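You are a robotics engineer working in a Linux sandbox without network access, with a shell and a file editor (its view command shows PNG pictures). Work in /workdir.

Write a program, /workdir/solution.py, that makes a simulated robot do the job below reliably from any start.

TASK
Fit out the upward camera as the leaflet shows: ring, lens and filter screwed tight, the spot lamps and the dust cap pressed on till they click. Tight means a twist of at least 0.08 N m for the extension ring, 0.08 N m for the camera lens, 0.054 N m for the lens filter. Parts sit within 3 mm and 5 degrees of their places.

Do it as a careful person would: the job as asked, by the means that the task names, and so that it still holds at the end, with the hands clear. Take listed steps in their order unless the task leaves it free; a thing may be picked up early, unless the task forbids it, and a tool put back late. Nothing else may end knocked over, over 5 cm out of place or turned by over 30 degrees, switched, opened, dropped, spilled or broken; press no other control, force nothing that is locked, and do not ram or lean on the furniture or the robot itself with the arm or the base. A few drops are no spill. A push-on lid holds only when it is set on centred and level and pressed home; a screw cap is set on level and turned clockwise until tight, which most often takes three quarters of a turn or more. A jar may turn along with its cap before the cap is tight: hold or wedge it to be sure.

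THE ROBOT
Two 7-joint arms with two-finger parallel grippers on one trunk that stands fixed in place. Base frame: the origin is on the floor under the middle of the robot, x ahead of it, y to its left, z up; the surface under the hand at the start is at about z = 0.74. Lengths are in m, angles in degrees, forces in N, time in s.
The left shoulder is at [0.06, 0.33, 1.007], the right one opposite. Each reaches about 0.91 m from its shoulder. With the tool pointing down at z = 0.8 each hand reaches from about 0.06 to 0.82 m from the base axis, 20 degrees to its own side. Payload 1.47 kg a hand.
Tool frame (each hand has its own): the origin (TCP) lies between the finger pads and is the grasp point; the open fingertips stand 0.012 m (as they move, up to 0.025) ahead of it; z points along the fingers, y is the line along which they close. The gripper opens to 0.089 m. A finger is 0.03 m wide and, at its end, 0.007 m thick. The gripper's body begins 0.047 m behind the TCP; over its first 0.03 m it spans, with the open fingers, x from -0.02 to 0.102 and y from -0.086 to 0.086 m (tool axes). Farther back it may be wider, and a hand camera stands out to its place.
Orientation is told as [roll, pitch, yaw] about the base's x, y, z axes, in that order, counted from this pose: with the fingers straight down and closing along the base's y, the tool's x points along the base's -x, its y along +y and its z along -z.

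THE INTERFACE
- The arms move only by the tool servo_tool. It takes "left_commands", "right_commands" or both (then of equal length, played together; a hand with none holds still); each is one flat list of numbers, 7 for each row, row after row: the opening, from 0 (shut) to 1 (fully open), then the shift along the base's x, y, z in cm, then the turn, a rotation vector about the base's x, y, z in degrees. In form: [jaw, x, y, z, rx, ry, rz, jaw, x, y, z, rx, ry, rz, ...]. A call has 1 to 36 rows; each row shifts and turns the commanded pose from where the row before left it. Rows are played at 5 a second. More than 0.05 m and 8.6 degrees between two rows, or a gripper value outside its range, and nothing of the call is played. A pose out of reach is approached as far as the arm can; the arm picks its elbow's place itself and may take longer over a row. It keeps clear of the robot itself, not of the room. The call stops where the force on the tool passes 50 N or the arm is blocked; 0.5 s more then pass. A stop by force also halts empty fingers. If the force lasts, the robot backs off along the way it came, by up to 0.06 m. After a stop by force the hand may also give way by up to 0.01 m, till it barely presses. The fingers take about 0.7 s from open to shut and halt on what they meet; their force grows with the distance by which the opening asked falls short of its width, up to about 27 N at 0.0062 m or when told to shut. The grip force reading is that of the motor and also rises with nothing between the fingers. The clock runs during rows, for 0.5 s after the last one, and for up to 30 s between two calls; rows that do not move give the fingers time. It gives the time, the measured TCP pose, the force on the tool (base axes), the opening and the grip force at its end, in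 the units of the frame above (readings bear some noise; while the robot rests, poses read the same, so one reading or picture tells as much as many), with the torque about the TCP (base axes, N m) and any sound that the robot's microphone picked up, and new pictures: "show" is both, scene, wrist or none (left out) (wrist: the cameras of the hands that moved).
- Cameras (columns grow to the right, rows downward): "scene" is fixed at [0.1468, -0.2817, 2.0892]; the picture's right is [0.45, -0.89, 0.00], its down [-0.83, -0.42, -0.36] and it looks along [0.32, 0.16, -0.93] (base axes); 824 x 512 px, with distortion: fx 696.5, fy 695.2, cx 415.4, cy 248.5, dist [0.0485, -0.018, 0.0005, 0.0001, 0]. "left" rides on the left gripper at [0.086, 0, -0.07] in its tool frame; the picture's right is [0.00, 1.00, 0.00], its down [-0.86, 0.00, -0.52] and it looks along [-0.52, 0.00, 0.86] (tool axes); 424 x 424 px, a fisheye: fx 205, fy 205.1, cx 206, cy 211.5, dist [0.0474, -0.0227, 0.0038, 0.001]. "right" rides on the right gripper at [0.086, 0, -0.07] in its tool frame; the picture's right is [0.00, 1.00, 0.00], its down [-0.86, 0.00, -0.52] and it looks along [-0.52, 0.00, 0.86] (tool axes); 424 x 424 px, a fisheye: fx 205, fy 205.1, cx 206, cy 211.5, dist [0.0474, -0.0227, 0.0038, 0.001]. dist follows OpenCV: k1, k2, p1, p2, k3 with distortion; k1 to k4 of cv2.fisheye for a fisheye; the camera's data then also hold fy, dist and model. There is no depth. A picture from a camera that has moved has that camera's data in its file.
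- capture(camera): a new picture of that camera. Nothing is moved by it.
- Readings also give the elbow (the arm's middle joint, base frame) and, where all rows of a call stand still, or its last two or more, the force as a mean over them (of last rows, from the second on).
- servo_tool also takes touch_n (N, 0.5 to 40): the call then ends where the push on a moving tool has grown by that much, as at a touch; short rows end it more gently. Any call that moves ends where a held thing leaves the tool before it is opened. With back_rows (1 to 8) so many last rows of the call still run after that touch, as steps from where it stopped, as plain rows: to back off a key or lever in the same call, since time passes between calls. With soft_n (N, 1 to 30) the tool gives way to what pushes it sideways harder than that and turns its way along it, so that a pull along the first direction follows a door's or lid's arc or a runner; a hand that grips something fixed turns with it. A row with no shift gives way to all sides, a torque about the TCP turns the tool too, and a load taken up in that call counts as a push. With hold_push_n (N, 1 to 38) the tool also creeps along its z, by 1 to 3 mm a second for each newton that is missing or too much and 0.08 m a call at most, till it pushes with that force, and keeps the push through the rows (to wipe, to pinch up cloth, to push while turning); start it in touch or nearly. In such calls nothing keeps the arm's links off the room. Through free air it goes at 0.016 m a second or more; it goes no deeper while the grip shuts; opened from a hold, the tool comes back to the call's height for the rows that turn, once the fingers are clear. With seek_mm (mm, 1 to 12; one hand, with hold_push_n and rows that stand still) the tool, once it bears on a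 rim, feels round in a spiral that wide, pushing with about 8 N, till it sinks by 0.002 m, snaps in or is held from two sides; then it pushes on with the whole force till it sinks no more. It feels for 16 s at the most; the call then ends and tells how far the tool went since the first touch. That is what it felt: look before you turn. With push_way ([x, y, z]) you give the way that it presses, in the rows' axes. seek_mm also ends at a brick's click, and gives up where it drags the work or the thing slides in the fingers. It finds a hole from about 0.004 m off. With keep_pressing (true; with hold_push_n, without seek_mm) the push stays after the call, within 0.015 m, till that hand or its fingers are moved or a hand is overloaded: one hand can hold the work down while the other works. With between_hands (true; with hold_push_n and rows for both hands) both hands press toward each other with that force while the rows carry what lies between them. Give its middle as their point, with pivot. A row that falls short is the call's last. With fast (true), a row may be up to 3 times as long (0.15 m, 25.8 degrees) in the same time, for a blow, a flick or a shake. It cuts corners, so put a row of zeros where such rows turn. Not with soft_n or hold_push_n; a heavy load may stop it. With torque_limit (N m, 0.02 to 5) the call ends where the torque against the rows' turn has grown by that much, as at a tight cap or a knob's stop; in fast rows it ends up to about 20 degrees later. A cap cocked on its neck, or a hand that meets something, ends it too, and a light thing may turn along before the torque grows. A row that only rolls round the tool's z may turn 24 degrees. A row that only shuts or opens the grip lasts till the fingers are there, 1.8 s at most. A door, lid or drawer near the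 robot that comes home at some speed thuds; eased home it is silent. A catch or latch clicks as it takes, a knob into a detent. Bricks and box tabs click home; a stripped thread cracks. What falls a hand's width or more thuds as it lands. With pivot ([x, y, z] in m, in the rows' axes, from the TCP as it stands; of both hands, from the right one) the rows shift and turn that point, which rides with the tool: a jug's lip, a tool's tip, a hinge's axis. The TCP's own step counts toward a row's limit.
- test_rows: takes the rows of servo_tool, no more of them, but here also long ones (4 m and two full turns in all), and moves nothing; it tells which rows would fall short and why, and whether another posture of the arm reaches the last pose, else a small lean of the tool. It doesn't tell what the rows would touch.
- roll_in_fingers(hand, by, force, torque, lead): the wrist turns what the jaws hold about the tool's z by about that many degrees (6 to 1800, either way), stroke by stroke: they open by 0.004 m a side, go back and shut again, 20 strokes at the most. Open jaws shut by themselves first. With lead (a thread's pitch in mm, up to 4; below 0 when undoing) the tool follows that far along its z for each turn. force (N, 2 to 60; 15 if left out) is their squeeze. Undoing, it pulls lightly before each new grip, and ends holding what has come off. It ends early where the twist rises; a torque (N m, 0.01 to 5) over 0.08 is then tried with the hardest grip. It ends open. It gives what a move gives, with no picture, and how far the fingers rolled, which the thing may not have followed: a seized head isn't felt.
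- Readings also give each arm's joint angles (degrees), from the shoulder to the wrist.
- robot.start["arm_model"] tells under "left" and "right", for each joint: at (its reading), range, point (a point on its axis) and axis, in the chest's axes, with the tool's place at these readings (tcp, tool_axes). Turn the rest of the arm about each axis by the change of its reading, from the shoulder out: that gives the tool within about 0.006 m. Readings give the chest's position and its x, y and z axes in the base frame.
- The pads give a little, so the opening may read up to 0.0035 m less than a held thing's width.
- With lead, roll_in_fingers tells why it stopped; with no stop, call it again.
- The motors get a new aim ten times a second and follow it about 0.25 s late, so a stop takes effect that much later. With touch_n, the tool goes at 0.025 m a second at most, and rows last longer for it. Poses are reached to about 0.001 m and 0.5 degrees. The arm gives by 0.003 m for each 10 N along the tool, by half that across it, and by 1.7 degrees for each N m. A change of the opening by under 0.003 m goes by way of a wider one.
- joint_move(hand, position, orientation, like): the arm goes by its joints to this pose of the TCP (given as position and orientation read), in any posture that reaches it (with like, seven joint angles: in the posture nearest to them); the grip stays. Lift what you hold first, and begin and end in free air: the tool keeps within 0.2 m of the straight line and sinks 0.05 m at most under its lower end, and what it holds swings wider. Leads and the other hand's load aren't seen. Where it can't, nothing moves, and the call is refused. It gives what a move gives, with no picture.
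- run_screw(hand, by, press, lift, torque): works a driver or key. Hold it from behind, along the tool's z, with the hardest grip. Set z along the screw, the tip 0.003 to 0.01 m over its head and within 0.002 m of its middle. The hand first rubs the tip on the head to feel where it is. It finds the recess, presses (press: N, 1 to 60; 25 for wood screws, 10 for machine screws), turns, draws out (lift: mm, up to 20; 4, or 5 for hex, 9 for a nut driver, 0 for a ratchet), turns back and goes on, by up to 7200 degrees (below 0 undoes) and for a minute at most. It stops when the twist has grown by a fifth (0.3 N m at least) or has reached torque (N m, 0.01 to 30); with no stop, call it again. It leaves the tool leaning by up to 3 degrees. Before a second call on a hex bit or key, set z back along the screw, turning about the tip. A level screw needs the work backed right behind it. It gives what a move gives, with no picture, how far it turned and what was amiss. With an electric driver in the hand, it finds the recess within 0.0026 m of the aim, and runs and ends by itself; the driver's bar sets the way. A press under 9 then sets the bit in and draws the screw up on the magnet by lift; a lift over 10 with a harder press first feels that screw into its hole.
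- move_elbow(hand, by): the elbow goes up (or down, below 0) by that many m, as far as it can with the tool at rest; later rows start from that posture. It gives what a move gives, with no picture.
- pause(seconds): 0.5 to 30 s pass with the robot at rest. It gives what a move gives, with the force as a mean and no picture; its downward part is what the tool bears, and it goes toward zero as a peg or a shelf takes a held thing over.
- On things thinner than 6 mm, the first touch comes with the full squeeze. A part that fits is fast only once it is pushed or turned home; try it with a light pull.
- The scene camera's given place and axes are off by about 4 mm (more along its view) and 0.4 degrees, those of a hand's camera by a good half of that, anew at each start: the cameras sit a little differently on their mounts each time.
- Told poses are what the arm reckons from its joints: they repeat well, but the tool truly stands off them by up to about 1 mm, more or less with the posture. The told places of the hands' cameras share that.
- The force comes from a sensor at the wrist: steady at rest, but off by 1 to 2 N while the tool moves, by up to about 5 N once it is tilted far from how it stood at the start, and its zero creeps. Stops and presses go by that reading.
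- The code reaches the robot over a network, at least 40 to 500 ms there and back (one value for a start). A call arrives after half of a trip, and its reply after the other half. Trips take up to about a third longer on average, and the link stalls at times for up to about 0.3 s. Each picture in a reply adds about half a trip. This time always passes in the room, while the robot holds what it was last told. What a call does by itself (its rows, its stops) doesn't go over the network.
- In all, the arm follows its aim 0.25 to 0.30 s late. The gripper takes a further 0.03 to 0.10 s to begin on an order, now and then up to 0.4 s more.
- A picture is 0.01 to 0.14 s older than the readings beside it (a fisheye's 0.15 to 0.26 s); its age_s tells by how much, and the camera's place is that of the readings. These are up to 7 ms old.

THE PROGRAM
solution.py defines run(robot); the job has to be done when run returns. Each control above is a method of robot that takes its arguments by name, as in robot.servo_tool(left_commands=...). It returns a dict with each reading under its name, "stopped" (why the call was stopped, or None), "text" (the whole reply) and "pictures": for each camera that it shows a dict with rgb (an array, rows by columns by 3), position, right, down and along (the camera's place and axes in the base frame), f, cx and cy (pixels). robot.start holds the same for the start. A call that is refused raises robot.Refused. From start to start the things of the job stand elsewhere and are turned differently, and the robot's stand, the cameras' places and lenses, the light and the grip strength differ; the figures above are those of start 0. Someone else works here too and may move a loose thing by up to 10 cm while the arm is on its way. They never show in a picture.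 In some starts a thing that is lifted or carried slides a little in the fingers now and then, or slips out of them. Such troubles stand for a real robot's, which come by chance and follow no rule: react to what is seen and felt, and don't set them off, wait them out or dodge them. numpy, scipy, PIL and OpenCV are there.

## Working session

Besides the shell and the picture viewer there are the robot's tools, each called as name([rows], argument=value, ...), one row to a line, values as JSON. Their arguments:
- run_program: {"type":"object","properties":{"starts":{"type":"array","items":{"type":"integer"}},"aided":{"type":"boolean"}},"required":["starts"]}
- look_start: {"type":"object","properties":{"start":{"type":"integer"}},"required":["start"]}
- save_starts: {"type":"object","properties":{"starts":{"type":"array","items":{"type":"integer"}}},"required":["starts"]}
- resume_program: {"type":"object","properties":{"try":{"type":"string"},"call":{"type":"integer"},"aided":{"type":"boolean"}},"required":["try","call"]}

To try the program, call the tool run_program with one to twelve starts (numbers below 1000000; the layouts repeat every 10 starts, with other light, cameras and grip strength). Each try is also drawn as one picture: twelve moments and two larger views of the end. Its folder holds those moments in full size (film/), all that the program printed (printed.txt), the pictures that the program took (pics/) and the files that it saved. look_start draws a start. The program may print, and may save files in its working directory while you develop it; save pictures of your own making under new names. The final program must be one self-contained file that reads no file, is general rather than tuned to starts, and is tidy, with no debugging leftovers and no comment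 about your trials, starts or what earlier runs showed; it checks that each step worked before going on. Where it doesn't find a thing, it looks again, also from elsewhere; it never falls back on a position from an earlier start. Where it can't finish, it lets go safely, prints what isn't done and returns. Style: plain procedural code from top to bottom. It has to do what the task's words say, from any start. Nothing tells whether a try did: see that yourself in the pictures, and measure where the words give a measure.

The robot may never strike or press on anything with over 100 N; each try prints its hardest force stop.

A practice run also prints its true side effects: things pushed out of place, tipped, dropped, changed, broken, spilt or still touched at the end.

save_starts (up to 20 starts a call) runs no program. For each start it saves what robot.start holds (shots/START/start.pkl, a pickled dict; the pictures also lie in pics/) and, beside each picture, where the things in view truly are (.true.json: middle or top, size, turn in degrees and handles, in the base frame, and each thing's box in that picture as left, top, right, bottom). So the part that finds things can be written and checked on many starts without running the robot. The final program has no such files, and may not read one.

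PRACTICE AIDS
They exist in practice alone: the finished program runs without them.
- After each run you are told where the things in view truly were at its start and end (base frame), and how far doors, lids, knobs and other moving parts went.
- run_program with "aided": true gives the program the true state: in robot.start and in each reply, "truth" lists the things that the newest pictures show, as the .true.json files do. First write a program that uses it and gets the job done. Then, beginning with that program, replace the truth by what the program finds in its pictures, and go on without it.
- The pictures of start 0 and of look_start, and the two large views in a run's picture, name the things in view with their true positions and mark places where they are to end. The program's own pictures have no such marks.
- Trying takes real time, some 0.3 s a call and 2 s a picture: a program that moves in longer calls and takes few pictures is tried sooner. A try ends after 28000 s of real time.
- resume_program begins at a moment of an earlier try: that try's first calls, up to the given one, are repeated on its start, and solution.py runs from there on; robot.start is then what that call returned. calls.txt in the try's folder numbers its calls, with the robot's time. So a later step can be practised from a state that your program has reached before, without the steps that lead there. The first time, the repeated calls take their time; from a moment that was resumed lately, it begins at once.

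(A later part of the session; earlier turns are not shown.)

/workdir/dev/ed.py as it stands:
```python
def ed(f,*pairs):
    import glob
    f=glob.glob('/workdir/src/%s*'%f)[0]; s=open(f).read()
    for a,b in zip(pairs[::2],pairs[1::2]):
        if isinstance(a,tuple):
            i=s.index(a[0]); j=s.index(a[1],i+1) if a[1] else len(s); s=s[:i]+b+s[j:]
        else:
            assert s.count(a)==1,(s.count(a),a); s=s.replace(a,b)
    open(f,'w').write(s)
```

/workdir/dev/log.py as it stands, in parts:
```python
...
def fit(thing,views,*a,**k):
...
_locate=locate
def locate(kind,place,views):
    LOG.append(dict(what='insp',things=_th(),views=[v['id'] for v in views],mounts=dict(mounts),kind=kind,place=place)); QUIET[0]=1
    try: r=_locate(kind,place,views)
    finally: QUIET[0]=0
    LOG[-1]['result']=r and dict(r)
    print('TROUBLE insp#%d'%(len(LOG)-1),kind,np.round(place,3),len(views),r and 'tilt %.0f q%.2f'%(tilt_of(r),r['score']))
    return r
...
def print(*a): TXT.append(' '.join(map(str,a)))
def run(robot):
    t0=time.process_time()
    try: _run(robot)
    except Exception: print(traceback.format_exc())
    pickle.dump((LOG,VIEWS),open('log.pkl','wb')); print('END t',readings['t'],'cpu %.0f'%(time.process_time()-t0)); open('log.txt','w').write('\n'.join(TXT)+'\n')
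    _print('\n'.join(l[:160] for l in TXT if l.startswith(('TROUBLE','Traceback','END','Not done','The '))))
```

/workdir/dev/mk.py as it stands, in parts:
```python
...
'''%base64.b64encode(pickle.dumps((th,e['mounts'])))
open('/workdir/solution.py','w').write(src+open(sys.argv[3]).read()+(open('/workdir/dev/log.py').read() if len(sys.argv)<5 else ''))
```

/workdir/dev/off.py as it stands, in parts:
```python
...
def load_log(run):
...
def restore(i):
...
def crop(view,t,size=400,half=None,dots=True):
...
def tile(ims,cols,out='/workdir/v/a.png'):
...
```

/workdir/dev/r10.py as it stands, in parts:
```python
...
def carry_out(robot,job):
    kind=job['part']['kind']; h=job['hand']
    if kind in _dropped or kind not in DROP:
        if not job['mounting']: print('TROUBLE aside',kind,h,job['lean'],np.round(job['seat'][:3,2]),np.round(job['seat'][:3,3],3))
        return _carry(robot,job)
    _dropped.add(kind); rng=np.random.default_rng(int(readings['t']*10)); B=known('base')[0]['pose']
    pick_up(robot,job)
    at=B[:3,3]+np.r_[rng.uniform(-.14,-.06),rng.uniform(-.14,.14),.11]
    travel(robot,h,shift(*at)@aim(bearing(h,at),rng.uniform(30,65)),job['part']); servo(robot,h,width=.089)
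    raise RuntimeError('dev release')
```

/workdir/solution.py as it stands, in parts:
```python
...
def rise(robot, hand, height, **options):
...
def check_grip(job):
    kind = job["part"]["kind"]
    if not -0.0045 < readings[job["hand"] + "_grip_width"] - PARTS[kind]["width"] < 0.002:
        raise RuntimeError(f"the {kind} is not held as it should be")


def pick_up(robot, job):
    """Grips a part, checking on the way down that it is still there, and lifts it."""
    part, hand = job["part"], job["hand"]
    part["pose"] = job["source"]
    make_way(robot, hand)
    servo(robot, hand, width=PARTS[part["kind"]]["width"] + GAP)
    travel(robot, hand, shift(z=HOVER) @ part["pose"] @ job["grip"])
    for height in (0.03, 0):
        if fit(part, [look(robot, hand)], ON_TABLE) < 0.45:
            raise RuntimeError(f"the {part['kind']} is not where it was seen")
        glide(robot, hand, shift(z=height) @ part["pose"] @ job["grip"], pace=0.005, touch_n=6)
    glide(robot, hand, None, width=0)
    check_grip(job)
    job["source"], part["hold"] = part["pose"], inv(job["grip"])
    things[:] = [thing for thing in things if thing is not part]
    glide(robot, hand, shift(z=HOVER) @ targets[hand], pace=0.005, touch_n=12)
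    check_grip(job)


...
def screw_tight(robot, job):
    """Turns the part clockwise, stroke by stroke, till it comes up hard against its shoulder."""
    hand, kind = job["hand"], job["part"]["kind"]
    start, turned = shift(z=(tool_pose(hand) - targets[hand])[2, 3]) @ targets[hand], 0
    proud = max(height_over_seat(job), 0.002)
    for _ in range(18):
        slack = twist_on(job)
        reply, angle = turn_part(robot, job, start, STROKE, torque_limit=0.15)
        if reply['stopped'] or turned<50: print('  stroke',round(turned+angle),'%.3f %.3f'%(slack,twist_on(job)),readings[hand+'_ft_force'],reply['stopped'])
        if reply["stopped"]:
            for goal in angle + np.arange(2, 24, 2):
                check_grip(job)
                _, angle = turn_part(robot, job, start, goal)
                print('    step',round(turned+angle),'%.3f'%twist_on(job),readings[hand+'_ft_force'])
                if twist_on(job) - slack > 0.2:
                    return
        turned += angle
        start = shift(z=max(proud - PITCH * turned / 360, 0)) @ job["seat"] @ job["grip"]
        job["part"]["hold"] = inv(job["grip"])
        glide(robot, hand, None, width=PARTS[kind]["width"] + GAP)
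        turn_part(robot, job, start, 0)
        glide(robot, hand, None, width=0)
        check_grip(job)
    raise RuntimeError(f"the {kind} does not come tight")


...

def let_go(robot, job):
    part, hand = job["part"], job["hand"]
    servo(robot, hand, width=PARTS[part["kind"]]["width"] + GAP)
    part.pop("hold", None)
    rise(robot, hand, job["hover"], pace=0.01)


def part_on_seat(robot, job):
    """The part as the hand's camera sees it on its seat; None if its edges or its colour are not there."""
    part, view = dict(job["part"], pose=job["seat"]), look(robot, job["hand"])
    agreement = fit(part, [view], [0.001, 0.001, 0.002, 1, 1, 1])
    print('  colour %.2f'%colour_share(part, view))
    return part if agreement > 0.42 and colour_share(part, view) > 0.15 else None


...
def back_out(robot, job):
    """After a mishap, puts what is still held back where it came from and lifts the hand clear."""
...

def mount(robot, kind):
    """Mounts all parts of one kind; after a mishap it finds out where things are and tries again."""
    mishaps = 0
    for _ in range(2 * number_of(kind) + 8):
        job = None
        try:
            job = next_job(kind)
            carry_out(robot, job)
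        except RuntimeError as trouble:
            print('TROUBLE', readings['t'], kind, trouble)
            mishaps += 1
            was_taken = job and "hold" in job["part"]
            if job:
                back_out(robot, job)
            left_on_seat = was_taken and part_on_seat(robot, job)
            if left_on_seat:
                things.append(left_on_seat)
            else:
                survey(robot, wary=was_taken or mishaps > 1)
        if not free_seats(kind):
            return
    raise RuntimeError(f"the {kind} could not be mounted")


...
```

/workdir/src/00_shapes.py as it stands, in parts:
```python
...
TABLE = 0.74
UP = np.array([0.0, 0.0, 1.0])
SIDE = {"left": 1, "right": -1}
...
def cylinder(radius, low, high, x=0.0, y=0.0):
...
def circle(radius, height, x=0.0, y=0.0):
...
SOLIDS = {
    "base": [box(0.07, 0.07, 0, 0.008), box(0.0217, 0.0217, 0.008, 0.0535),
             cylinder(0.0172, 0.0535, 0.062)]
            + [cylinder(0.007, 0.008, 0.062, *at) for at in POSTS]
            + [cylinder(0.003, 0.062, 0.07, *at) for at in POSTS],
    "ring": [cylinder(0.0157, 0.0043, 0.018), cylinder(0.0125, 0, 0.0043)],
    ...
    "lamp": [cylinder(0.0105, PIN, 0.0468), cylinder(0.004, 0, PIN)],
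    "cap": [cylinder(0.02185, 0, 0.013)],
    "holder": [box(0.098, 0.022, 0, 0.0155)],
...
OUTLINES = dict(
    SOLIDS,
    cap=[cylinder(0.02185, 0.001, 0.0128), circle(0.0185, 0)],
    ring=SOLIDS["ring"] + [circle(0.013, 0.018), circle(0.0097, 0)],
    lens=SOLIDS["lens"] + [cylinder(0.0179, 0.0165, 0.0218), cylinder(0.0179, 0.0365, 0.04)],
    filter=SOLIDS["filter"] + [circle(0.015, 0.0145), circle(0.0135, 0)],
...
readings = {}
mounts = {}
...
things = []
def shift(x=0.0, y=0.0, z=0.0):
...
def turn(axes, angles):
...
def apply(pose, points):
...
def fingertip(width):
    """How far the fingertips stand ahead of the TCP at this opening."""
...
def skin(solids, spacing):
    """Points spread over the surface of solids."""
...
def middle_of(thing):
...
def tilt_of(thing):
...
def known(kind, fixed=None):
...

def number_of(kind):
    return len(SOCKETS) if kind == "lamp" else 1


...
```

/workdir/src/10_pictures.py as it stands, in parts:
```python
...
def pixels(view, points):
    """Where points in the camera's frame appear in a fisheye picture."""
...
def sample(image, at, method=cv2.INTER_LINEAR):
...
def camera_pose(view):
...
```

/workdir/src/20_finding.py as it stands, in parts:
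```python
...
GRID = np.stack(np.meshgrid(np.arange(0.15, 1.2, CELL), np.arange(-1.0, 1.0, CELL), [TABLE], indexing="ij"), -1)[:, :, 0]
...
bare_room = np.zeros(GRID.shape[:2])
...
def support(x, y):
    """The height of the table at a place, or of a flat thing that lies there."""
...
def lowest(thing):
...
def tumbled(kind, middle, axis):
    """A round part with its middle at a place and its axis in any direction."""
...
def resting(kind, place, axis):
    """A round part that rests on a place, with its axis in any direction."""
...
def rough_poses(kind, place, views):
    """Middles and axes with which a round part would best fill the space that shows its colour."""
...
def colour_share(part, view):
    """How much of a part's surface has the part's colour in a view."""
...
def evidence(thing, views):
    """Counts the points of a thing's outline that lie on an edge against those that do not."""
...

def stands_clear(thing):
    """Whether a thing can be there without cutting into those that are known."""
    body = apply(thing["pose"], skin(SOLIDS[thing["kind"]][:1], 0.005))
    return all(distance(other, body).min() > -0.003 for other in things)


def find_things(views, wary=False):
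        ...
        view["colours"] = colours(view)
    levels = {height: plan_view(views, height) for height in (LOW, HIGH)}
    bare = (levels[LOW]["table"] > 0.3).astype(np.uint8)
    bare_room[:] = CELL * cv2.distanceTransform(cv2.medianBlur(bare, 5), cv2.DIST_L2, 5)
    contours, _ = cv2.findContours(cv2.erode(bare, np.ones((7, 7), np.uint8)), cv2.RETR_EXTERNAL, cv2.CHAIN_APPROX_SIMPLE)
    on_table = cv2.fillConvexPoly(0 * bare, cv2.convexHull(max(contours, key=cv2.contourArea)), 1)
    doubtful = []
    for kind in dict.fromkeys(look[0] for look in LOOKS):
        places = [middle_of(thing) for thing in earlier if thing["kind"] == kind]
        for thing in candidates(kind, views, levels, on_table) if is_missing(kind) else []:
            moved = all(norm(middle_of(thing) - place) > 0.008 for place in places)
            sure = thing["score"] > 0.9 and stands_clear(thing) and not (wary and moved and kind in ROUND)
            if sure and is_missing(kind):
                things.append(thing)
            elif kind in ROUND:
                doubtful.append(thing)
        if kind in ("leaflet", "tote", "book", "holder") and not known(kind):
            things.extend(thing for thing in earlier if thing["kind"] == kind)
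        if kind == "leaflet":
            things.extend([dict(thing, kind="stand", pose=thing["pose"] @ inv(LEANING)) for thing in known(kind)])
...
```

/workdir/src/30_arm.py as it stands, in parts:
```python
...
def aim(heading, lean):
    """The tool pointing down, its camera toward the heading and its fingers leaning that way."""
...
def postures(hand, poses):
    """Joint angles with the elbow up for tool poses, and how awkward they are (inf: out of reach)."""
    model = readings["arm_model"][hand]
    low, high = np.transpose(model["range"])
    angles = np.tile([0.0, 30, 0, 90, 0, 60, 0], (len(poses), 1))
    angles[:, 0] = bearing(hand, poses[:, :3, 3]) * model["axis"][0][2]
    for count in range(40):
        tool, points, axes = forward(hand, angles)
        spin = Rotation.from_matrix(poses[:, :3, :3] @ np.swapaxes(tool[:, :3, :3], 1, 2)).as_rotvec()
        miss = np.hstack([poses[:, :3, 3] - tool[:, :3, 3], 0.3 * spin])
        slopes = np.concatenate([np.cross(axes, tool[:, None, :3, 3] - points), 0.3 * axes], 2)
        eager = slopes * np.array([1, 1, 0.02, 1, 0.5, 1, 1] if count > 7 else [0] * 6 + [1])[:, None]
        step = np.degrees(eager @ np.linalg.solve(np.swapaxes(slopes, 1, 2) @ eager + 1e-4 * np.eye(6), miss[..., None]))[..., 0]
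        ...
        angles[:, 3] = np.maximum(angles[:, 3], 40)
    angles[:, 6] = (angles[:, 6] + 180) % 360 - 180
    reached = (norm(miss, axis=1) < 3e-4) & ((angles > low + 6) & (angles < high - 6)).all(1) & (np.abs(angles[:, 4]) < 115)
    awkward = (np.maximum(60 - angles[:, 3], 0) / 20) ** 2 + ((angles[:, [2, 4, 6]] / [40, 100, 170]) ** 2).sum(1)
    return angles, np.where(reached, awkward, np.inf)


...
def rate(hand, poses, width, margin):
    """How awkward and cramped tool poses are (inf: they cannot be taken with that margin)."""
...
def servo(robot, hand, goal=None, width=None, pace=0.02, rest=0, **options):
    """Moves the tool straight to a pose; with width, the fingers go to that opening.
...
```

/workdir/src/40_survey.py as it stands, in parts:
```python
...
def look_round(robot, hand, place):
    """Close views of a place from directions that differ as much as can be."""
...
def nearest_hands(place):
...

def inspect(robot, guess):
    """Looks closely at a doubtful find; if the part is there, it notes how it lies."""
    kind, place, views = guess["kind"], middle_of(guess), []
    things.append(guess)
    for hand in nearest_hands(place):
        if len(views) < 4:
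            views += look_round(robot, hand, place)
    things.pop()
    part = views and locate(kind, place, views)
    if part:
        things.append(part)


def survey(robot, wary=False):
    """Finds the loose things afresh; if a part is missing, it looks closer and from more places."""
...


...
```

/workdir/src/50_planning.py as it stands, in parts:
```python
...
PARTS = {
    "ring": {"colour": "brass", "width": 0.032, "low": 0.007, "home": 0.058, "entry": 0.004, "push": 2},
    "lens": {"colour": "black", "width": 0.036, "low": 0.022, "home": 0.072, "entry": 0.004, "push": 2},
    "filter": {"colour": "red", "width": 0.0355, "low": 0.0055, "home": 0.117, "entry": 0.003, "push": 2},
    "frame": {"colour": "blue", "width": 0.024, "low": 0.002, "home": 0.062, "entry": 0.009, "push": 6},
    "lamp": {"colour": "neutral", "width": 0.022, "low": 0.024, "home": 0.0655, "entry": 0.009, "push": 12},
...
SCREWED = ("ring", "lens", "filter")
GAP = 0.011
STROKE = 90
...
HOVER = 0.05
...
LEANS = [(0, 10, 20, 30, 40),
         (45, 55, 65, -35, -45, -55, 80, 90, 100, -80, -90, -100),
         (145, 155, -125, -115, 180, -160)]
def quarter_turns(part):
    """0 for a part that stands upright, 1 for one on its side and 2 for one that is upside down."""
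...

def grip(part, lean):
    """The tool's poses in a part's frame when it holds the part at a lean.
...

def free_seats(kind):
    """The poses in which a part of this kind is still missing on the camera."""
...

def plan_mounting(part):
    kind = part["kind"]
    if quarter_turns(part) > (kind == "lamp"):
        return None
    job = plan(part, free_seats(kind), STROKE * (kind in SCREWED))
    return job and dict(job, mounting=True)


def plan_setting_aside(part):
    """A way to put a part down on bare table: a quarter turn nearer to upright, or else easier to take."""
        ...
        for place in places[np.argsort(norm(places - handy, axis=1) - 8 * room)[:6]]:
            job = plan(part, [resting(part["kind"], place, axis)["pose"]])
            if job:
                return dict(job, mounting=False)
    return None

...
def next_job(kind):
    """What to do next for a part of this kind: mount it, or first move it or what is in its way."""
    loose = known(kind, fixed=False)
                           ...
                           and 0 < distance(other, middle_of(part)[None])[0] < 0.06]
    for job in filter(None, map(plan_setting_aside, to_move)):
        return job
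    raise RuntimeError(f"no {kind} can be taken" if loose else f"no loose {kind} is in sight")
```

```bash
cd /workdir && grep -B7 -A5 "refused" runs/028_start66/log.txt | cut -c1-150; echo; grep -B6 -A3 "posture" runs/028_start63/log.txt | cut -c1-150; echo; grep -B3 "cap did not stay" runs/028_start6[03]/log.txt | grep -v "^--" | cut -c26-120; grep -h "locate cap" runs/028_*/log.txt | sed 's/np.float64//g; s/[()]//g' | cut -c1-200; echo; grep -v "press\|stroke" runs/028_start62/log.txt | sed -n '9,60p' | sed 's/leaflet.*cap([^)]*)//; s/lamp([^)]*)...//g' | cut -c1-150
```

```text
  fit#56 t1121 r filter q0.88 d [-1.1  0.   0.1] [-0. -4. -0.]
  fit#57 t1129 r filter q0.79 d [1.3 6.6 0.3] [ 0.   0.2 -0.1]
  colour 0.54
TROUBLE aside filter left 55 [0. 0. 1.] [0.4  0.15 0.74]
filter left 55 False 1128.8
  fit#58 t1146 l filter q0.83 d [1.1 6.7 0.2] [-0.  -0.  -0.6]
  fit#59 t1149 l filter q0.83 d [-0.   0.2  0.1] [ 0.  0. -0.]
TROUBLE refused [ 51. -14.   1. 155. -77.  23. -58.] [ 26.  19.  -1. 175.  -5. -80.  -1.]
  fit#60 t1165 l filter q0.91 d [-0.5  0.2 -0. ] [0.  0.1 0. ]
  fit#61 t1165 l filter q0.94 d [-0.5  0.2  0.1] [-0.3 -0.4 -0. ]
  fit#62 t1169 l filter q0.90 d [-0. -0.  0.] [-0. -0.  0.]
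  fit#63 t1169 l filter q0.89 d [ 0.1 -0.1  0. ] [-0.3 -0.5  0. ]
  fit#64 t1177 l filter q0.91 d [ 0.2  0.4 -0.4] [-0.1 -0.1 -0. ]

    step 1073 0.150 [-3.2, -0.2, 7.7]
    step 1075 0.290 [-3.0, -0.2, 7.1]
  fit#17 t611 r ring q0.73 d [-0.   0.4  0.2] [ 0.4  0.  -0. ]
  colour 0.74
  fit#18 t618 r lens q0.90 d [-1.  -0.8 -0.2] [-0.  0.  0.]
  fit#19 t622 r lens q0.92 d [-0.2 -0.2 -0. ] [-0.  0.  0.]
TROUBLE posture [ 15.  19.   1. 127.  -0.   5.  -2.] [25.6, 23.5, 1.0, 108.7, -0.7, 48.0, -3.0]
TROUBLE 631.4 lens the right arm was stopped: stopped (right hand): the held thing left the tool; the commanded pose is now the measured one
  fit#20 t636 r lens q0.39 d [ 0.7 -0.3  1.9] [ 0.   0.1 -0. ]
  colour 0.00

  fit#143 t1980 r cap q0.89 d [-1.  -0.1  0.1] [ 0.  -2.5  0. ]
  fit#144 t1989 r cap q0.83 d [-0.6 -4.8  0.4] [ 0.   0.1 -0. ]
  colour 0.10
TROUBLE 1988.8 cap the cap did not stay where it was put
  fit#152 t2154 l cap q0.97 d [ 1.1 -0.7 -2.3] [-1.1 -1.9  0. ]
  fit#153 t2164 l cap q1.00 d [ 0.8  0.3 -0.4] [-0.   0.1 -0. ]
  colour 0.05
TROUBLE 2163.9 cap the cap did not stay where it was put
  fit#127 t2034 r cap q0.87 d [-0.3  0.1  0.1] [-0.  -0.5 -0. ]
  fit#128 t2045 r cap q0.92 d [-0.8  0.4 -0.1] [ 0.  0. -0.]
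  colour 0.11
TROUBLE 2044.9 cap the cap did not stay where it was put
  fit#136 t2197 r cap q0.92 d [ 0.1 -0.2  0.3] [-1.3 -0.  -0. ]
  fit#137 t2207 r cap q1.00 d [ 0.6  0.3 -0.2] [-0.  0.  0.]
  colour 0.02
TROUBLE 2207.3 cap the cap did not stay where it was put
  fit#150 t2525 r cap q0.83 d [0.3 0.  0.3] [-0.  -0.9 -0. ]
  fit#151 t2536 r cap q0.47 d [ 0.4  3.7 -0.8] [ 0.  -0.1  0.3]
  colour 0.07
TROUBLE 2536.4 cap the cap did not stay where it was put
  fit#159 t2696 r cap q0.88 d [0.  0.1 0.2] [-0. -0. -0.]
  fit#160 t2706 r cap q1.00 d [0.5 0.2 0.1] [-0.1  0.1 -0. ]
  colour 0.00
TROUBLE 2706.5 cap the cap did not stay where it was put
  fit#168 t2868 r cap q0.87 d [-0.3  0.1  0.3] [-0. -2. -0.]
  fit#169 t2879 r cap q0.93 d [-0.3 -0.3 -0.1] [ 0.  -0.2  0.3]
  colour 0.13
TROUBLE 2879.2 cap the cap did not stay where it was put
  fit#177 t3042 l cap q0.81 d [ 0.   0.  -0.3] [-1.4 -0.8 -0. ]
  fit#178 t3053 l cap q1.00 d [ 0.6 -0.4 -1.9] [ 0.2 -0.  -0. ]
  colour 0.11
TROUBLE 3052.6 cap the cap did not stay where it was put
  locate cap [0.4417 0.1738 0.7464] tilt 180 0.9202127659574468 [0.43, 0.37, 0.2, 0.48, 0.34, 0.39] [403, 180, 401, 180, 379, 0, 376, 0, 321, 179, 318, 179, 308, 0, 300, 0]
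  locate cap [ 0.4005 -0.0545  0.762 ] tilt 90 0.7441130298273155 [0.21, 0.43, 0.22, 0.41, 0.37, 0.31] [258, 90, 254, 90, 253, 90, 208, 91, 207, 91, 203, 90, 200, 90, 197, 90]
  locate cap [0.4008 0.1005 0.746 ] tilt 0 0.9438405797101449 [0.63, 0.76, 0.67, 0.64, 0.59, 0.62] [347, 0, 344, 0, 285, 1, 284, 1, 180, 180, 178, 180, 138, 177, 137, 177]
  locate cap [ 0.542  -0.223   0.7462] tilt 180 0.8785529715762274 [0.43, 0.15, 0.41, 0.46, 0.36, 0.55] [398, 180, 391, 180, 365, 0, 362, 0, 318, 179, 315, 179, 286, 0, 283, 0]
  locate cap [ 0.3392 -0.2455  0.7461] tilt 180 0.868 [0.16, 0.5, 0.5, 0.29, 0.54, 0.41] [388, 180, 385, 180, 341, 0, 339, 0, 311, 179, 304, 179, 274, 1, 273, 1]
  locate cap [ 0.4998 -0.2002  0.7616] tilt 90 0.7163461538461539 [0.09, 0.42, 0.24, 0.28, 0.55, 0.63] [228, 90, 227, 90, 202, 90, 200, 90, 198, 90, 191, 90, 186, 90, 162, 90]
  locate cap [ 0.6002 -0.2001  0.7462] tilt 180 0.9045161290322581 [0.37, 0.24, 0.49, 0.48, 0.4, 0.59] [407, 180, 405, 180, 363, 0, 355, 0, 328, 179, 326, 179, 285, 1, 283, 1]
  locate cap [ 0.4739 -0.1923  0.7462] tilt 180 0.9121447028423773 [0.07, 0.48, 0.15, 0.47, 0.73, 0.55] [447, 180, 444, 180, 370, 0, 367, 0, 357, 180, 357, 180, 295, 1, 293, 1]
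  locate cap [ 0.6007 -0.1934  0.7615] tilt 90 0.7248 [0.24, 0.43, 0.25, 0.28, 0.38, 0.63] [238, 90, 235, 90, 234, 90, 213, 90, 207, 90, 206, 90, 194, 90, 192, 90]
  locate cap [ 0.5003 -0.2001  0.7463] tilt 180 0.8818297331639136 [0.08, 0.51, 0.15, 0.45, 0.6, 0.54] [416, 180, 411, 180, 339, 0, 338, 179, 336, 0, 330, 179, 275, 1, 271, 1]
  locate cap [ 0.4011 -0.2506  0.7615] tilt 90 0.7137989778534923 [0.11, 0.44, 0.22, 0.26, 0.29, 0.59] [188, 90, 186, 90, 185, 90, 185, 90, 184, 90, 182, 90, 163, 91, 161, 91]
  locate cap [ 0.5008 -0.2002  0.7458] tilt 0 0.8629629629629629 [0.49, 0.64, 0.56, 0.61, 0.73, 0.72] [300, 0, 294, 0, 249, 0, 247, 0, 157, 180, 118, 178, 118, 178]
  locate cap [0.5471 0.2215 0.746 ] tilt 0 0.9566003616636528 [0.62, 0.71, 0.62, 0.61, 0.65, 0.66] [365, 0, 363, 0, 304, 1, 301, 1, 187, 180, 185, 180, 156, 179, 152, 179]
  locate cap [ 0.616  -0.0352  0.7462] tilt 0 0.9239130434782609 [0.66, 0.65, 0.68, 0.47, 0.65, 0.67] [337, 0, 332, 0, 266, 0, 266, 0, 172, 180, 172, 180, 136, 178, 133, 178]
  locate cap [ 0.5714 -0.279   0.762 ] tilt 90 0.7235294117647059 [0.53, 0.51, 0.28, 0.29, 0.35, 0.38] [245, 90, 245, 90, 244, 90, 218, 90, 215, 90, 214, 90, 213, 90, 182, 89]

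  fit#6 t308 l ring q0.59 d [-1.1  0.2 -0.5] [-0.  -0.1 -0. ]
  colour 0.00
  find#7 t364 n12 1.9 filter(0.620,0.132)1.6 lens(0.673,0.265)1.7    
  locate ring [ 0.5808 -0.0303  0.7636] tilt 90 0.7165071770334929 [np.float64(0.91), np.float64(0.92), np.float64(0.86), np.float64(0.89), np.float64
TROUBLE insp#8 ring [ 0.582 -0.031  0.759] 6 tilt 90 q0.72
TROUBLE 436.9 ring no ring can be taken
  find#9 t532 n12 1.9 filter(0.620,0.132)1.6 ring(0.581,-0.030)1.0 lens(0.674,0.265)1.7    
ring right 10 True 531.6
  fit#10 t564 r ring q0.42 d [-0.3 -0.6  0. ] [-0.  0.  0.]
TROUBLE 563.8 ring the ring is not where it was seen
  find#11 t634 n12 1.9 filter(0.620,0.132)1.6 ring(0.582,-0.031)1.0 lens(0.673,0.265)1.7    
ring left 30 True 633.8
  fit#12 t673 l ring q0.31 d [-0.6  0.2  0. ] [-0. -0.  0.]
TROUBLE 672.8 ring the ring is not where it was seen
  find#13 t737 n12 1.9 filter(0.620,0.132)1.6 ring(0.581,-0.030)1.0 lens(0.673,0.265)1.7    
ring right 10 True 736.8
  fit#14 t774 r ring q0.41 d [-0.9  0.  -0. ] [-0.  0.  0.]
TROUBLE 773.5 ring the ring is not where it was seen
  find#15 t842 n12 1.9 filter(0.620,0.132)1.6 ring(0.582,-0.032)0.9 lens(0.673,0.265)1.7    
TROUBLE 841.9 ring no ring can be taken
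  find#16 t934 n12 1.9 filter(0.620,0.132)1.6 ring(0.581,-0.031)1.0 lens(0.674,0.265)1.7    
ring right 10 True 934.5
  fit#17 t968 r ring q0.39 d [ 0.8 -3.   0. ] [-0. -0.  0.]
TROUBLE 968.3 ring the ring is not where it was seen
  find#18 t1038 n12 1.9 filter(0.620,0.132)1.6 ring(0.582,-0.031)1.0 lens(0.673,0.265)1.7    
TROUBLE 1037.9 ring no ring can be taken
  find#19 t1131 n12 1.9 filter(0.620,0.132)1.6 ring(0.582,-0.031)1.0 lens(0.673,0.265)1.7    
ring right 10 True 1131.1
  fit#20 t1163 r ring q0.37 d [ 0.5 -2.4 -0. ] [-0.  0.  0.]
TROUBLE 1163.0 ring the ring is not where it was seen
  find#21 t1232 n12 1.9 filter(0.620,0.132)1.6 ring(0.580,-0.029)1.0 lens(0.673,0.265)1.7    
ring left 10 True 1232.3
  fit#22 t1267 l ring q0.48 d [ 0.1 -0.1  0.1] [-0.  0. -0.]
  fit#23 t1271 l ring q0.45 d [-1.2  0.1  0.1] [ 0.  0. -0.]
  fit#24 t1283 l ring q0.32 d [-0.3 -0.1  0.3] [-0.   0.1  0. ]
  fit#25 t1283 l ring q0.41 d [-0.1 -0.1  2.1] [ 0.2 -0.8  0. ]
  fit#26 t1283 l base q0.84 d [0.2 0.2 0.2] [0. 0. 0.]
  fit#27 t1288 l ring q0.35 d [-0.4 -0.1  0.4] [-0.   0.1  0. ]
  fit#28 t1288 l ring q0.45 d [-0.6 -0.2  1.3] [-1.   3.8  0. ]
  fit#29 t1288 l base q0.80 d [-0.2 -0.1  0. ] [-0.   0.   0.1]
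TROUBLE 1301.0 ring the ring is not held as it should be
the ring is not held as it should be
  fit#30 t1309 l ring q0.64 d [ 0.1  2.2 -0.6] [-0.3  0.3 -0. ]
  colour 0.80
Not done: ring, lens, filter, frame, lamp, cap (the ring could not be mounted)
END t 1314.7 cpu 363
```

```bash
cd /workdir && cat > dev/si.py <<'E'
exec(open('dev/off.py').read())
# usage: si.py size nviews run:i,j ... (inspections)
ims=[]; n=int(sys.argv[2])
for a in sys.argv[3:]:
    run,ids=a.split(':'); load_log(run)
    for i in ids.split(','):
        e,vs=restore(int(i)); t=e['result'] or tumbled(e['kind'],e['place'],UP)
        ims+=[crop(v,t,int(sys.argv[1]),half=50,dots=bool(e['result'])) for v in vs[:n]]
tile(ims,n)
E
python dev/si.py 260 6 028_start62:8 028_start63:130 028_start65:169,179
```

```text
(no output)
```

View /workdir/v/a.png

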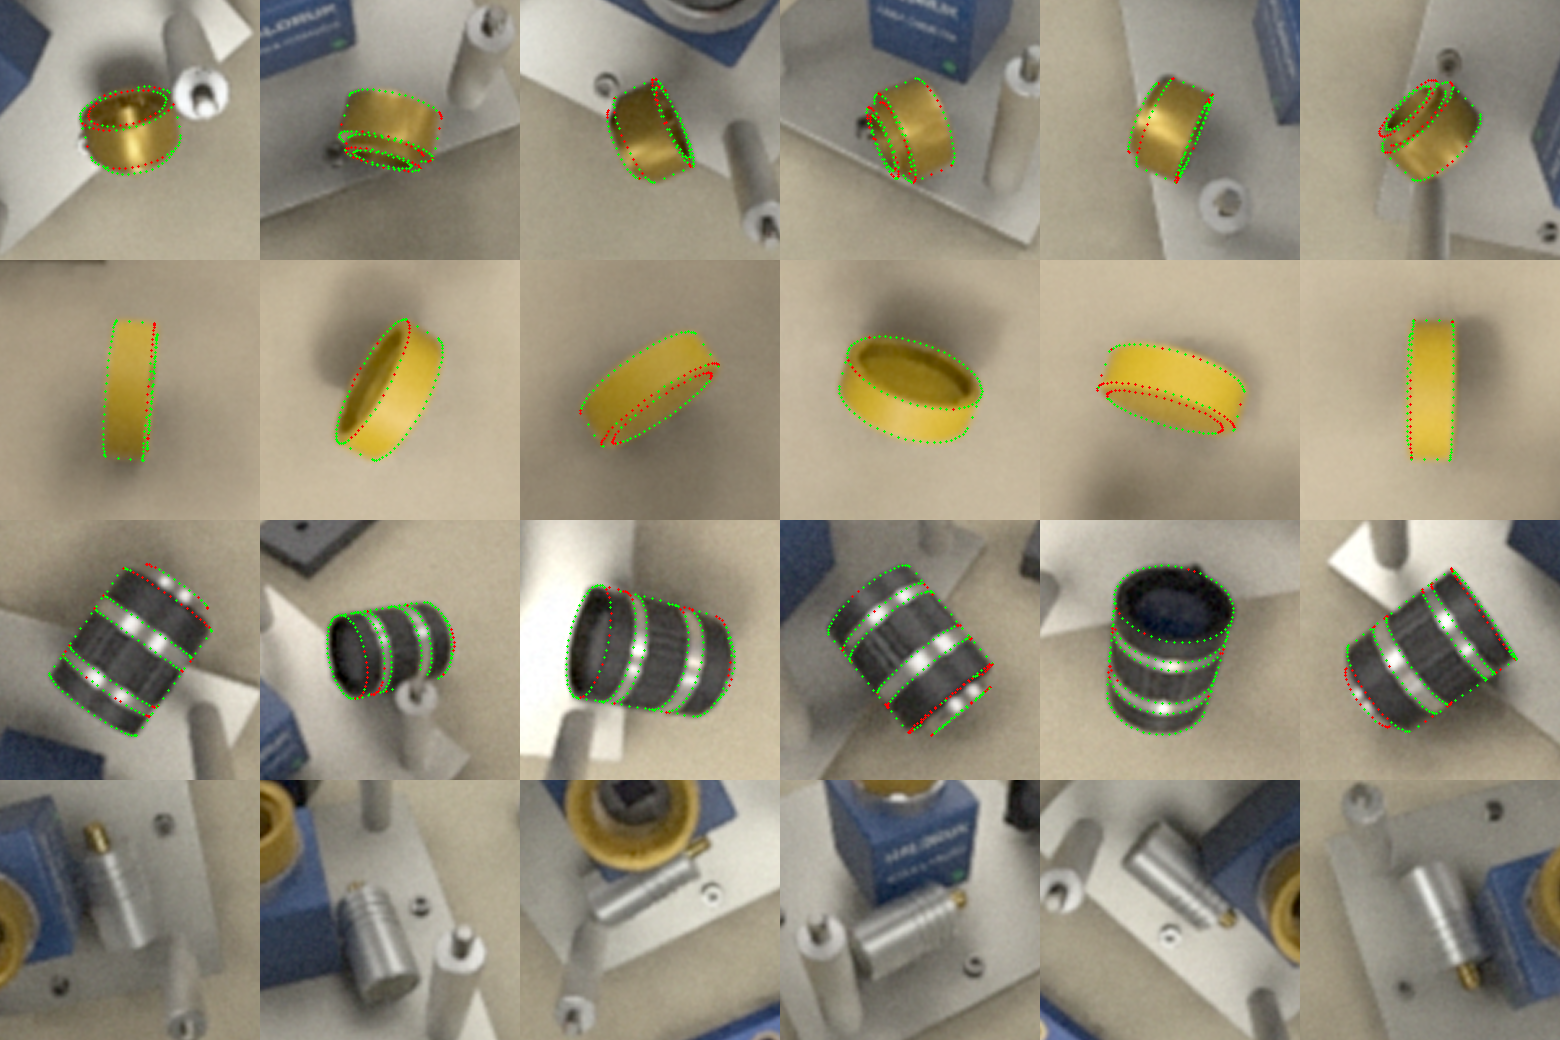

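```bash
cd /workdir && cat > dev/t18.py <<'E'
exec(open('dev/off.py').read())
S=[]
for run,ids in (('028_start63',(109,121,139,162,130,153,171,180)),('028_start60',(137,146,155))):
    load_log(run)
    for i in ids:
        e,vs=restore(i); r=e['result']; a=r['pose'][:3,2]
        if abs(a[2])<.5 and a[0]>0: a=-a
        S.append((tumbled('cap',middle_of(r),a),vs,dict(mounts)))
things.clear()
def test(name,o):
    OUTLINES['cap']=o; out=[]
    for p,vs,m in S:
        mounts.update(m); ev=[]
        for w in (1,-1):
            q=tumbled('cap',middle_of(p),w*p['pose'][:3,2]); fit(q,vs,[.001,.001,.0001,.05,.05,3],reach=4); ev.append(evidence(q,vs))
        out.append('%.0f:%.0f/%.0f'%(tilt_of(p),*ev))
    print(name,' '.join(out),flush=True)
for r in (.0172,.0177,.0181,.0185,.019):
    test(r,[cylinder(0.02185, 0.001, 0.0128), circle(r, 0)])
for lo,hi in ((0,.0128),(0.0003,.0125),(0,.012),(0.0005,.012)):
    test((lo,hi),[cylinder(0.02185, lo, hi), circle(.018, lo)])
E
python dev/t18.py
```

```text
0.0172 180:225/283 180:200/276 180:227/287 180:213/270 90:147/175 90:157/171 90:125/134 0:250/144 180:217/306 90:191/150 0:278/144
0.0177 180:259/283 180:236/276 180:260/287 180:260/270 90:149/176 90:154/174 90:130/136 0:250/139 180:246/306 90:190/154 0:278/141
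0.0181 180:295/283 180:275/276 180:290/287 180:306/270 90:161/183 90:158/184 90:139/143 0:250/137 180:277/306 90:197/154 0:278/139
0.0185 180:316/283 180:310/276 180:324/287 180:341/270 90:161/182 90:171/189 90:153/148 0:250/138 180:322/306 90:204/161 0:278/132
0.019 180:322/283 180:294/276 180:337/287 180:322/270 90:172/189 90:178/202 90:158/154 0:250/132 180:317/306 90:209/165 0:278/125
(0, 0.0128) 180:333/280 180:326/265 180:332/274 180:341/276 90:215/224 90:251/250 90:204/182 0:247/174 180:358/293 90:245/212 0:269/211
(0.0003, 0.0125) 180:307/286 180:332/267 180:327/286 180:332/278 90:154/182 90:202/203 90:173/150 0:255/202 180:341/298 90:239/216 0:279/266
(0, 0.012) 180:334/224 180:338/196 180:342/230 180:345/232 90:178/172 90:197/185 90:173/131 0:208/181 180:371/216 90:221/172 0:194/221
(0.0005, 0.012) 180:278/221 180:274/208 180:281/233 180:270/226 90:98/98 90:117/119 90:94/85 0:208/258 180:295/220 90:129/143 0:195/280
```

```bash
cd /workdir && python - <<'E'
s=open('dev/t18.py').read()
s=s[:s.index('for r in')]+'''
def rough(q,vs):
    o=[]
    for v in vs:
        T=inv(camera_pose(v))@q['pose']; eye=inv(T)[:3,3]
        if eye[2]>.3*norm(eye): o.append(np.log(sample(v['smooth'],pixels(v,apply(T,skin([circle(.0205,.0128)],.002)))[None])[...,0]).std())
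    return np.mean(o) if o else np.nan
out=[]
for p,vs,m in S:
    mounts.update(m); out.append('%.0f:%.2f/%.2f'%(tilt_of(p),*[rough(tumbled('cap',middle_of(p),w*p['pose'][:3,2]),vs) for w in (1,-1)]))
print(*out)
for lo,hi,r in ((0,.0124,.018),(0,.0124,.0184),(0,.0128,.0184),(0,.0128,.0188),(-.0003,.0128,.0184),(0,.0131,.0184)):
    test((lo,hi,r),[cylinder(0.02185, lo, hi), circle(r, lo)])
test('double',[cylinder(0.02185, 0, .0128), circle(.0184, 0), circle(.0184, 0)])
'''
open('dev/t18.py','w').write(s)
E
python dev/t18.py
```

```text
180:nan/0.15 180:nan/0.16 180:nan/0.14 180:nan/0.15 90:nan/0.24 90:0.10/0.23 90:0.11/0.20 0:0.04/nan 180:nan/0.15 90:0.11/0.22 0:0.05/nan
(0, 0.0124, 0.018) 180:341/283 180:336/258 180:337/279 180:343/273 90:183/198 90:223/216 90:187/163 0:258/180 180:363/293 90:232/183 0:282/214
(0, 0.0124, 0.0184) 180:386/283 180:382/258 180:391/279 180:396/273 90:191/204 90:222/219 90:200/162 0:258/172 180:421/293 90:234/190 0:282/207
(0, 0.0128, 0.0184) 180:376/280 180:376/265 180:385/274 180:390/276 90:219/229 90:255/251 90:211/186 0:247/170 180:411/293 90:249/218 0:269/209
(0, 0.0128, 0.0188) 180:409/280 180:386/265 180:403/274 180:405/276 90:236/234 90:258/262 90:221/194 0:247/162 180:431/293 90:253/219 0:269/201
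(-0.0003, 0.0128, 0.0184) 180:364/278 180:355/249 180:368/271 180:373/269 90:209/224 90:238/221 90:202/180 0:238/154 180:392/287 90:225/201 0:263/197
(0, 0.0131, 0.0184) 180:374/274 180:362/266 180:369/273 180:379/267 90:200/214 90:223/224 90:192/167 0:235/170 180:404/294 90:226/202 0:262/196
double 180:481/280 180:483/265 180:494/274 180:509/276 90:254/272 90:280/289 90:252/202 0:247/95 180:527/293 90:256/195 0:269/146
```

```bash
cd /workdir && python - <<'E'
exec(open('dev/ed.py').read())
ed('00','cap=[cylinder(0.02185, 0.001, 0.0128), circle(0.0185, 0)],','cap=SOLIDS["cap"] + [circle(0.0187, 0)],','"cap": [cylinder(0.02185, 0, 0.013)],','"cap": [cylinder(0.02185, 0, 0.0128)],')
ed('20',('def locate(','def stands_clear'),'''def locate(guess, views):
    """Finds how a round part lies near a guess: on either end, on its side or propped up askew."""
    kind, level, free = guess["kind"], [0.002, 0.002, 0.0002, 0.1, 0.1, 6], [0.002] * 3 + [6] * 3
    trials = [(dict(guess), level, 1.25)]
    for middle, axis in rough_poses(kind, middle_of(guess), views):
        place, squared = [*middle[:2], support(*middle[:2])], UP if abs(axis[2]) > 0.7 else axis * [1, 1, 0]
        for way in (1, -1):
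            trials += [(resting(kind, place, way * squared), level, 1.25), (tumbled(kind, middle, way * axis), free, 1)]
    best, most = None, 0
    for part, slack, weight in trials:
        fit(part, views, slack)
        if fit(part, views, np.divide(slack, 2), reach=4) > 0.5 and lowest(part) > TABLE - 0.002 and stands_clear(part):
            part["score"] = weight * evidence(part, views)
            if part["score"] > most and np.mean([colour_share(part, view) for view in views]) > 0.2:
                best, most = part, part["score"]
    return best


''',
'''        places = [middle_of(thing) for thing in earlier if thing["kind"] == kind]
''','',
'''            moved = all(norm(middle_of(thing) - place) > 0.008 for place in places)
''','''            moved = not any(old["kind"] == kind and abs(tilt_of(old) - tilt_of(thing)) < 5
                            and norm(middle_of(old) - middle_of(thing)) < 0.008 for old in earlier)
''')
ed('40',('def inspect(','def survey('),'''def inspect(robot, guess):
    """Looks closely at a doubtful find; if the part is there, it notes how it lies."""
    views = []
    things.append(guess)
    for hand in nearest_hands(middle_of(guess)):
        if len(views) < 4:
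            views += look_round(robot, hand, middle_of(guess))
    things.pop()
    part = views and locate(guess, views)
    if part:
        things.append(part)


''')
ed('30','''    reached = (norm(miss, axis=1) < 3e-4) & ((angles > low + 6) & (angles < high - 6)).all(1) & (np.abs(angles[:, 4]) < 115)
''','''    in_range = ((angles > low + 6) & (angles < high - 6)).all(1) & (np.abs(angles[:, 3:5]) < [160, 115]).all(1)
    reached = in_range & (norm(miss, axis=1) < 3e-4)
''')
ed('50',('def grip(','def free_seats'),'''def grips(part):
    """Ways to hold a part: a penalty, the width between the fingers and the tool's pose in the part's frame.

    A tumbled part is held so that the fingers clear the table both when it lies and when it stands;
    as a last resort, a lying one is held by its ends.
    """
    kind, turns = part["kind"], quarter_turns(part)
    width, length = PARTS[kind]["width"], skin(SOLIDS[kind], 0.01)[:, 2].max()
    tips = []
    for lean in LEANS[turns]:
        sine, cosine = np.abs([np.sin(np.radians(lean)), np.cos(np.radians(lean))])
        ahead, height = min(0.03 * sine, 0.009) * cosine, PARTS[kind]["low"] + 0.015 * sine
        if turns:
            ahead = np.sign(lean) * min(width / 2 - 0.0025 - 0.015 * cosine, 0.005)
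            height = max(length / 2 - 0.01, 0.0025) + 0.015 * sine
        for x, y in [(-0.012, 0.052), (-0.012, -0.052)] if kind == "frame" else [(ahead, 0)]:
            tip = shift(x, y, length - height if turns == 2 else height) @ aim(0, lean)
            tips.append((abs(abs(lean) - LEANS[turns][0]) / 10, width, tip))
    if turns == 1:
        tips += [(10, length, shift(z=length / 2) @ turn("x", roll) @ shift(z=0.007)) for roll in (90, -90)]
    return [(penalty, span, tip @ shift(z=-fingertip(span))) for penalty, span, tip in tips]


def best_turn(job, poses, heights, stroke=0):
    """Of all turns of some poses that leave the part looking the same, the one that suits the hand best.

    The hand must be free at each of the heights over it, and through a clockwise stroke from it.
    """
    step = 90 if job["part"]["kind"] == "frame" else 15
    turned = np.array([[pose @ turn("z", angle) for angle in range(0, 360, step)] for pose in poses])
    tools = np.array([shift(z=height) for height in heights])[:, None, None] @ turned @ job["grip"]
    cost = rate(job["hand"], tools, job["width"] + GAP, 0.002).max(0) + 20 * np.abs(tools[0, ..., 2, 1])
    cost = np.max([np.roll(cost, count, 1) for count in range(stroke // step + 1)], 0)
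    return cost.min(), turned.reshape(-1, 4, 4)[cost.argmin()]


def plan(part, seats, mounting):
    """The best hand, grip and turns for taking a part to one of some seats; None if there is no way."""
    heights = np.linspace(0, 0.09, 7) if part["kind"] == "frame" else (0, 0.02, HOVER)
    stroke = STROKE if mounting and part["kind"] in SCREWED else 0
    best, least = None, np.inf
    for penalty, width, grip in grips(part):
        for hand in SIDE:
            job = {"part": part, "hand": hand, "width": width, "grip": grip, "hover": heights[-1], "mounting": mounting}
            taking, job["source"] = best_turn(job, [part["pose"]], (0, 0.02, HOVER))
            if penalty + taking < least:
                placing, job["seat"] = best_turn(job, seats, heights, stroke)
                job["cost"] = penalty + taking + placing
                if job["cost"] < least:
                    best, least = job, job["cost"]
    return best


''',
('def plan_mounting','def plan_setting'),'''def plan_mounting(part):
    """A way to take a part straight to its seat; only a lamp can go there from lying."""
    if quarter_turns(part) > (part["kind"] == "lamp"):
        return None
    return plan(part, free_seats(part["kind"]), mounting=True)


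''',
'''            job = plan(part, [resting(part["kind"], place, axis)["pose"]])
            if job:
                return dict(job, mounting=False)
''','''            job = plan(part, [resting(part["kind"], place, axis)["pose"]], mounting=False)
            if job:
                return job
''')
ed('60','''    kind = job["part"]["kind"]
    if not -0.0045 < readings[job["hand"] + "_grip_width"] - PARTS[kind]["width"] < 0.002:
        raise RuntimeError(f"the {kind} is not held as it should be")
''','''    if not -0.0045 < readings[job["hand"] + "_grip_width"] - job["width"] < 0.002:
        raise RuntimeError(f"the {job['part']['kind']} is not held as it should be")
''',
'''    servo(robot, hand, width=PARTS[part["kind"]]["width"] + GAP)
    travel''','''    servo(robot, hand, width=job["width"] + GAP)
    travel''',
'width=PARTS[kind]["width"] + GAP)','width=job["width"] + GAP)',
('def let_go','def part_on_seat'),'''def let_go(robot, job):
    servo(robot, job["hand"], width=job["width"] + GAP)
    job["part"].pop("hold", None)
    rise(robot, job["hand"], job["hover"], pace=0.01)


''',
'''    return part if agreement > 0.42 and colour_share(part, view) > 0.15 else None
''','''    return part if agreement > 0.42 and (quarter_turns(part) or colour_share(part, view) > 0.15) else None
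''',
"job['lean'], ","round(np.degrees(np.arctan2(job['grip'][0,2],-job['grip'][2,2]))), job['width'], ",
'''    things[:] = [thing for thing in things if thing is not part]
''','''    forget(part)
''',
('def mount(','def run('),'''def recover(robot, job, wary):
    """After a mishap, frees the hand and finds out where things are now."""
    was_taken = "hold" in job["part"]
    back_out(robot, job)
    left_on_seat = was_taken and part_on_seat(robot, job)
    if left_on_seat:
        things.append(left_on_seat)
    else:
        forget(job["part"])
        survey(robot, wary or was_taken)


def mount(robot, kind):
    """Mounts all parts of one kind, trying again after a mishap."""
    mishaps = 0
    for _ in range(2 * number_of(kind) + 9):
        job = next_job(kind)
        if not job:
            survey(robot, wary=True)
            job = next_job(kind)
        if not job:
            raise RuntimeError(f"no {kind} can be taken" if known(kind, fixed=False) else f"no loose {kind} is in sight")
        try:
            carry_out(robot, job)
        except RuntimeError as trouble:
            print('TROUBLE', readings['t'], kind, trouble)
            recover(robot, job, wary=mishaps > 0)
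            mishaps += 1
        if not free_seats(kind):
            return
    raise RuntimeError(f"the {kind} could not be mounted")


''')
ed('50','''    for job in filter(None, map(plan_setting_aside, to_move)):
        return job
    raise RuntimeError(f"no {kind} can be taken" if loose else f"no loose {kind} is in sight")
''','''    return next(filter(None, map(plan_setting_aside, to_move)), None)
''','''mount it, or first move it or what is in its way."""''','''mount it, or first move it or what is in its way."""''')
ed('00','''def number_of(''','''def forget(part):
    things[:] = [thing for thing in things if thing is not part]


def number_of(''')
s=open('dev/log.py').read()
s=s.replace("def locate(kind,place,views):\n","def locate(guess,views):\n    kind,place=guess['kind'],middle_of(guess)\n").replace("_locate(kind,place,views)","_locate(guess,views)").replace("kind=kind,place=place)","kind=kind,place=place,guess=dict(guess))")
open('dev/log.py','w').write(s)
s=open('dev/r10.py').read().replace("job['lean']","round(np.degrees(np.arctan2(job['grip'][0,2],-job['grip'][2,2]))),job['width']"); open('dev/r10.py','w').write(s)
E
cat > dev/t19.py <<'E'
exec(open('dev/off.py').read())
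def chain(k):
    out=''; t0=time.time()
    for s in range(6):
        j=next_job(k)
        if not j: out+=' FAIL'; break
        out+=' %s%s%d/%.0f'%('' if j['part']['kind']==k else j['part']['kind'],j['hand'][0],np.round(np.degrees(np.arctan2(j['grip'][0,2],-j['grip'][2,2]))),j['width']*1000)
        if j['mounting']: out+=' OK'; break
        out+='>%s'%np.round(j['seat'][:3,2]).astype(int); j['part']['pose']=j['seat']
    return out+' %.0fs'%(time.time()-t0)
for run,i in (('028_start62',8),('028_start65',169),('028_start65',179),('028_start65',170),('028_start65',172),('028_start63',130),('028_start64',54)):
    load_log(run); e,vs=restore(i); bare_room[:]=.09*(GRID[...,0]>.33)*(np.abs(GRID[...,1])<.4)
    r=locate(tumbled(e['kind'],e['place'],UP),vs)
    if r: things.append(r)
    print(run,i,e['kind'],r and (round(tilt_of(r)),r['pose'][:3,2].round(1),round(r['score']),chain(e['kind'])),flush=True)
E
export OMP_NUM_THREADS=1; python dev/t19.py & python dev/t13.py cap; wait
```

```text
cap [0.0015 0.0015 0.0003] 21 q old/new med [0.95 0.94] p10 [0.9  0.89] diff [0.1  0.07 0.05] move new [0.26 0.22 0.12] old [0.28 0.19 0.06]
cap [0.0003 0.0001 0.0003] 20 q old/new med [0.75 0.71] p10 [0.66 0.58] diff [0.24 0.08 0.02] move new [0.2  0.13 0.17] old [0.06 0.04 0.15]
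cap [0.002  0.0002 0.003 ] 20 q old/new med [0.73 0.82] p10 [0.67 0.7 ] diff [0.44 0.21 0.45] move new [0.84 0.49 0.77] old [0.67 0.43 1.04]
cap [0.001 0.001 0.002] 10 q old/new med [0.89 0.91] p10 [0.84 0.83] diff [0.33 0.16 0.28] move new [0.26 0.2  0.39] old [0.24 0.22 0.5 ]
028_start62 8 ring (90, array([ 0.8, -0.6,  0. ]), 297, ' FAIL 26s')
028_start65 169 lens (70, array([0.3, 0.9, 0.3]), 456, ' l-100/36>[-1  0  0] l-45/36>[0 0 1] l0/36 OK 27s')
028_start65 179 lamp None
028_start65 170 lamp None
028_start65 172 lamp None
028_start63 130 cap (90, array([ 1., -0.,  0.]), 291, ' r55/44>[0 0 1] r0/44 OK 5s')
028_start64 54 filter (0, array([-0.,  0.,  1.]), 377, ' l0/36 OK 2s')
```

```bash
cd /workdir && python - <<'E'
exec(open('dev/ed.py').read())
ed('00','cap=SOLIDS["cap"] + [circle(0.0187, 0)],','cap=[cylinder(0.02185, 0.001, 0.0128), circle(0.0187, 0)],')
E
grep -n "def recover\|def grips\|def forget" src/*.py; (cat src/*.py; echo "DROP=('ring','lens','filter','lamp')"; cat dev/r10.py dev/log.py) > solution.py && python -c "exec(open('solution.py').read())" && echo built
```

```text
src/00_shapes.py:133:def forget(part):
src/50_planning.py:32:def grips(part):
src/60_steps.py:193:def recover(robot, job, wary):
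built
```

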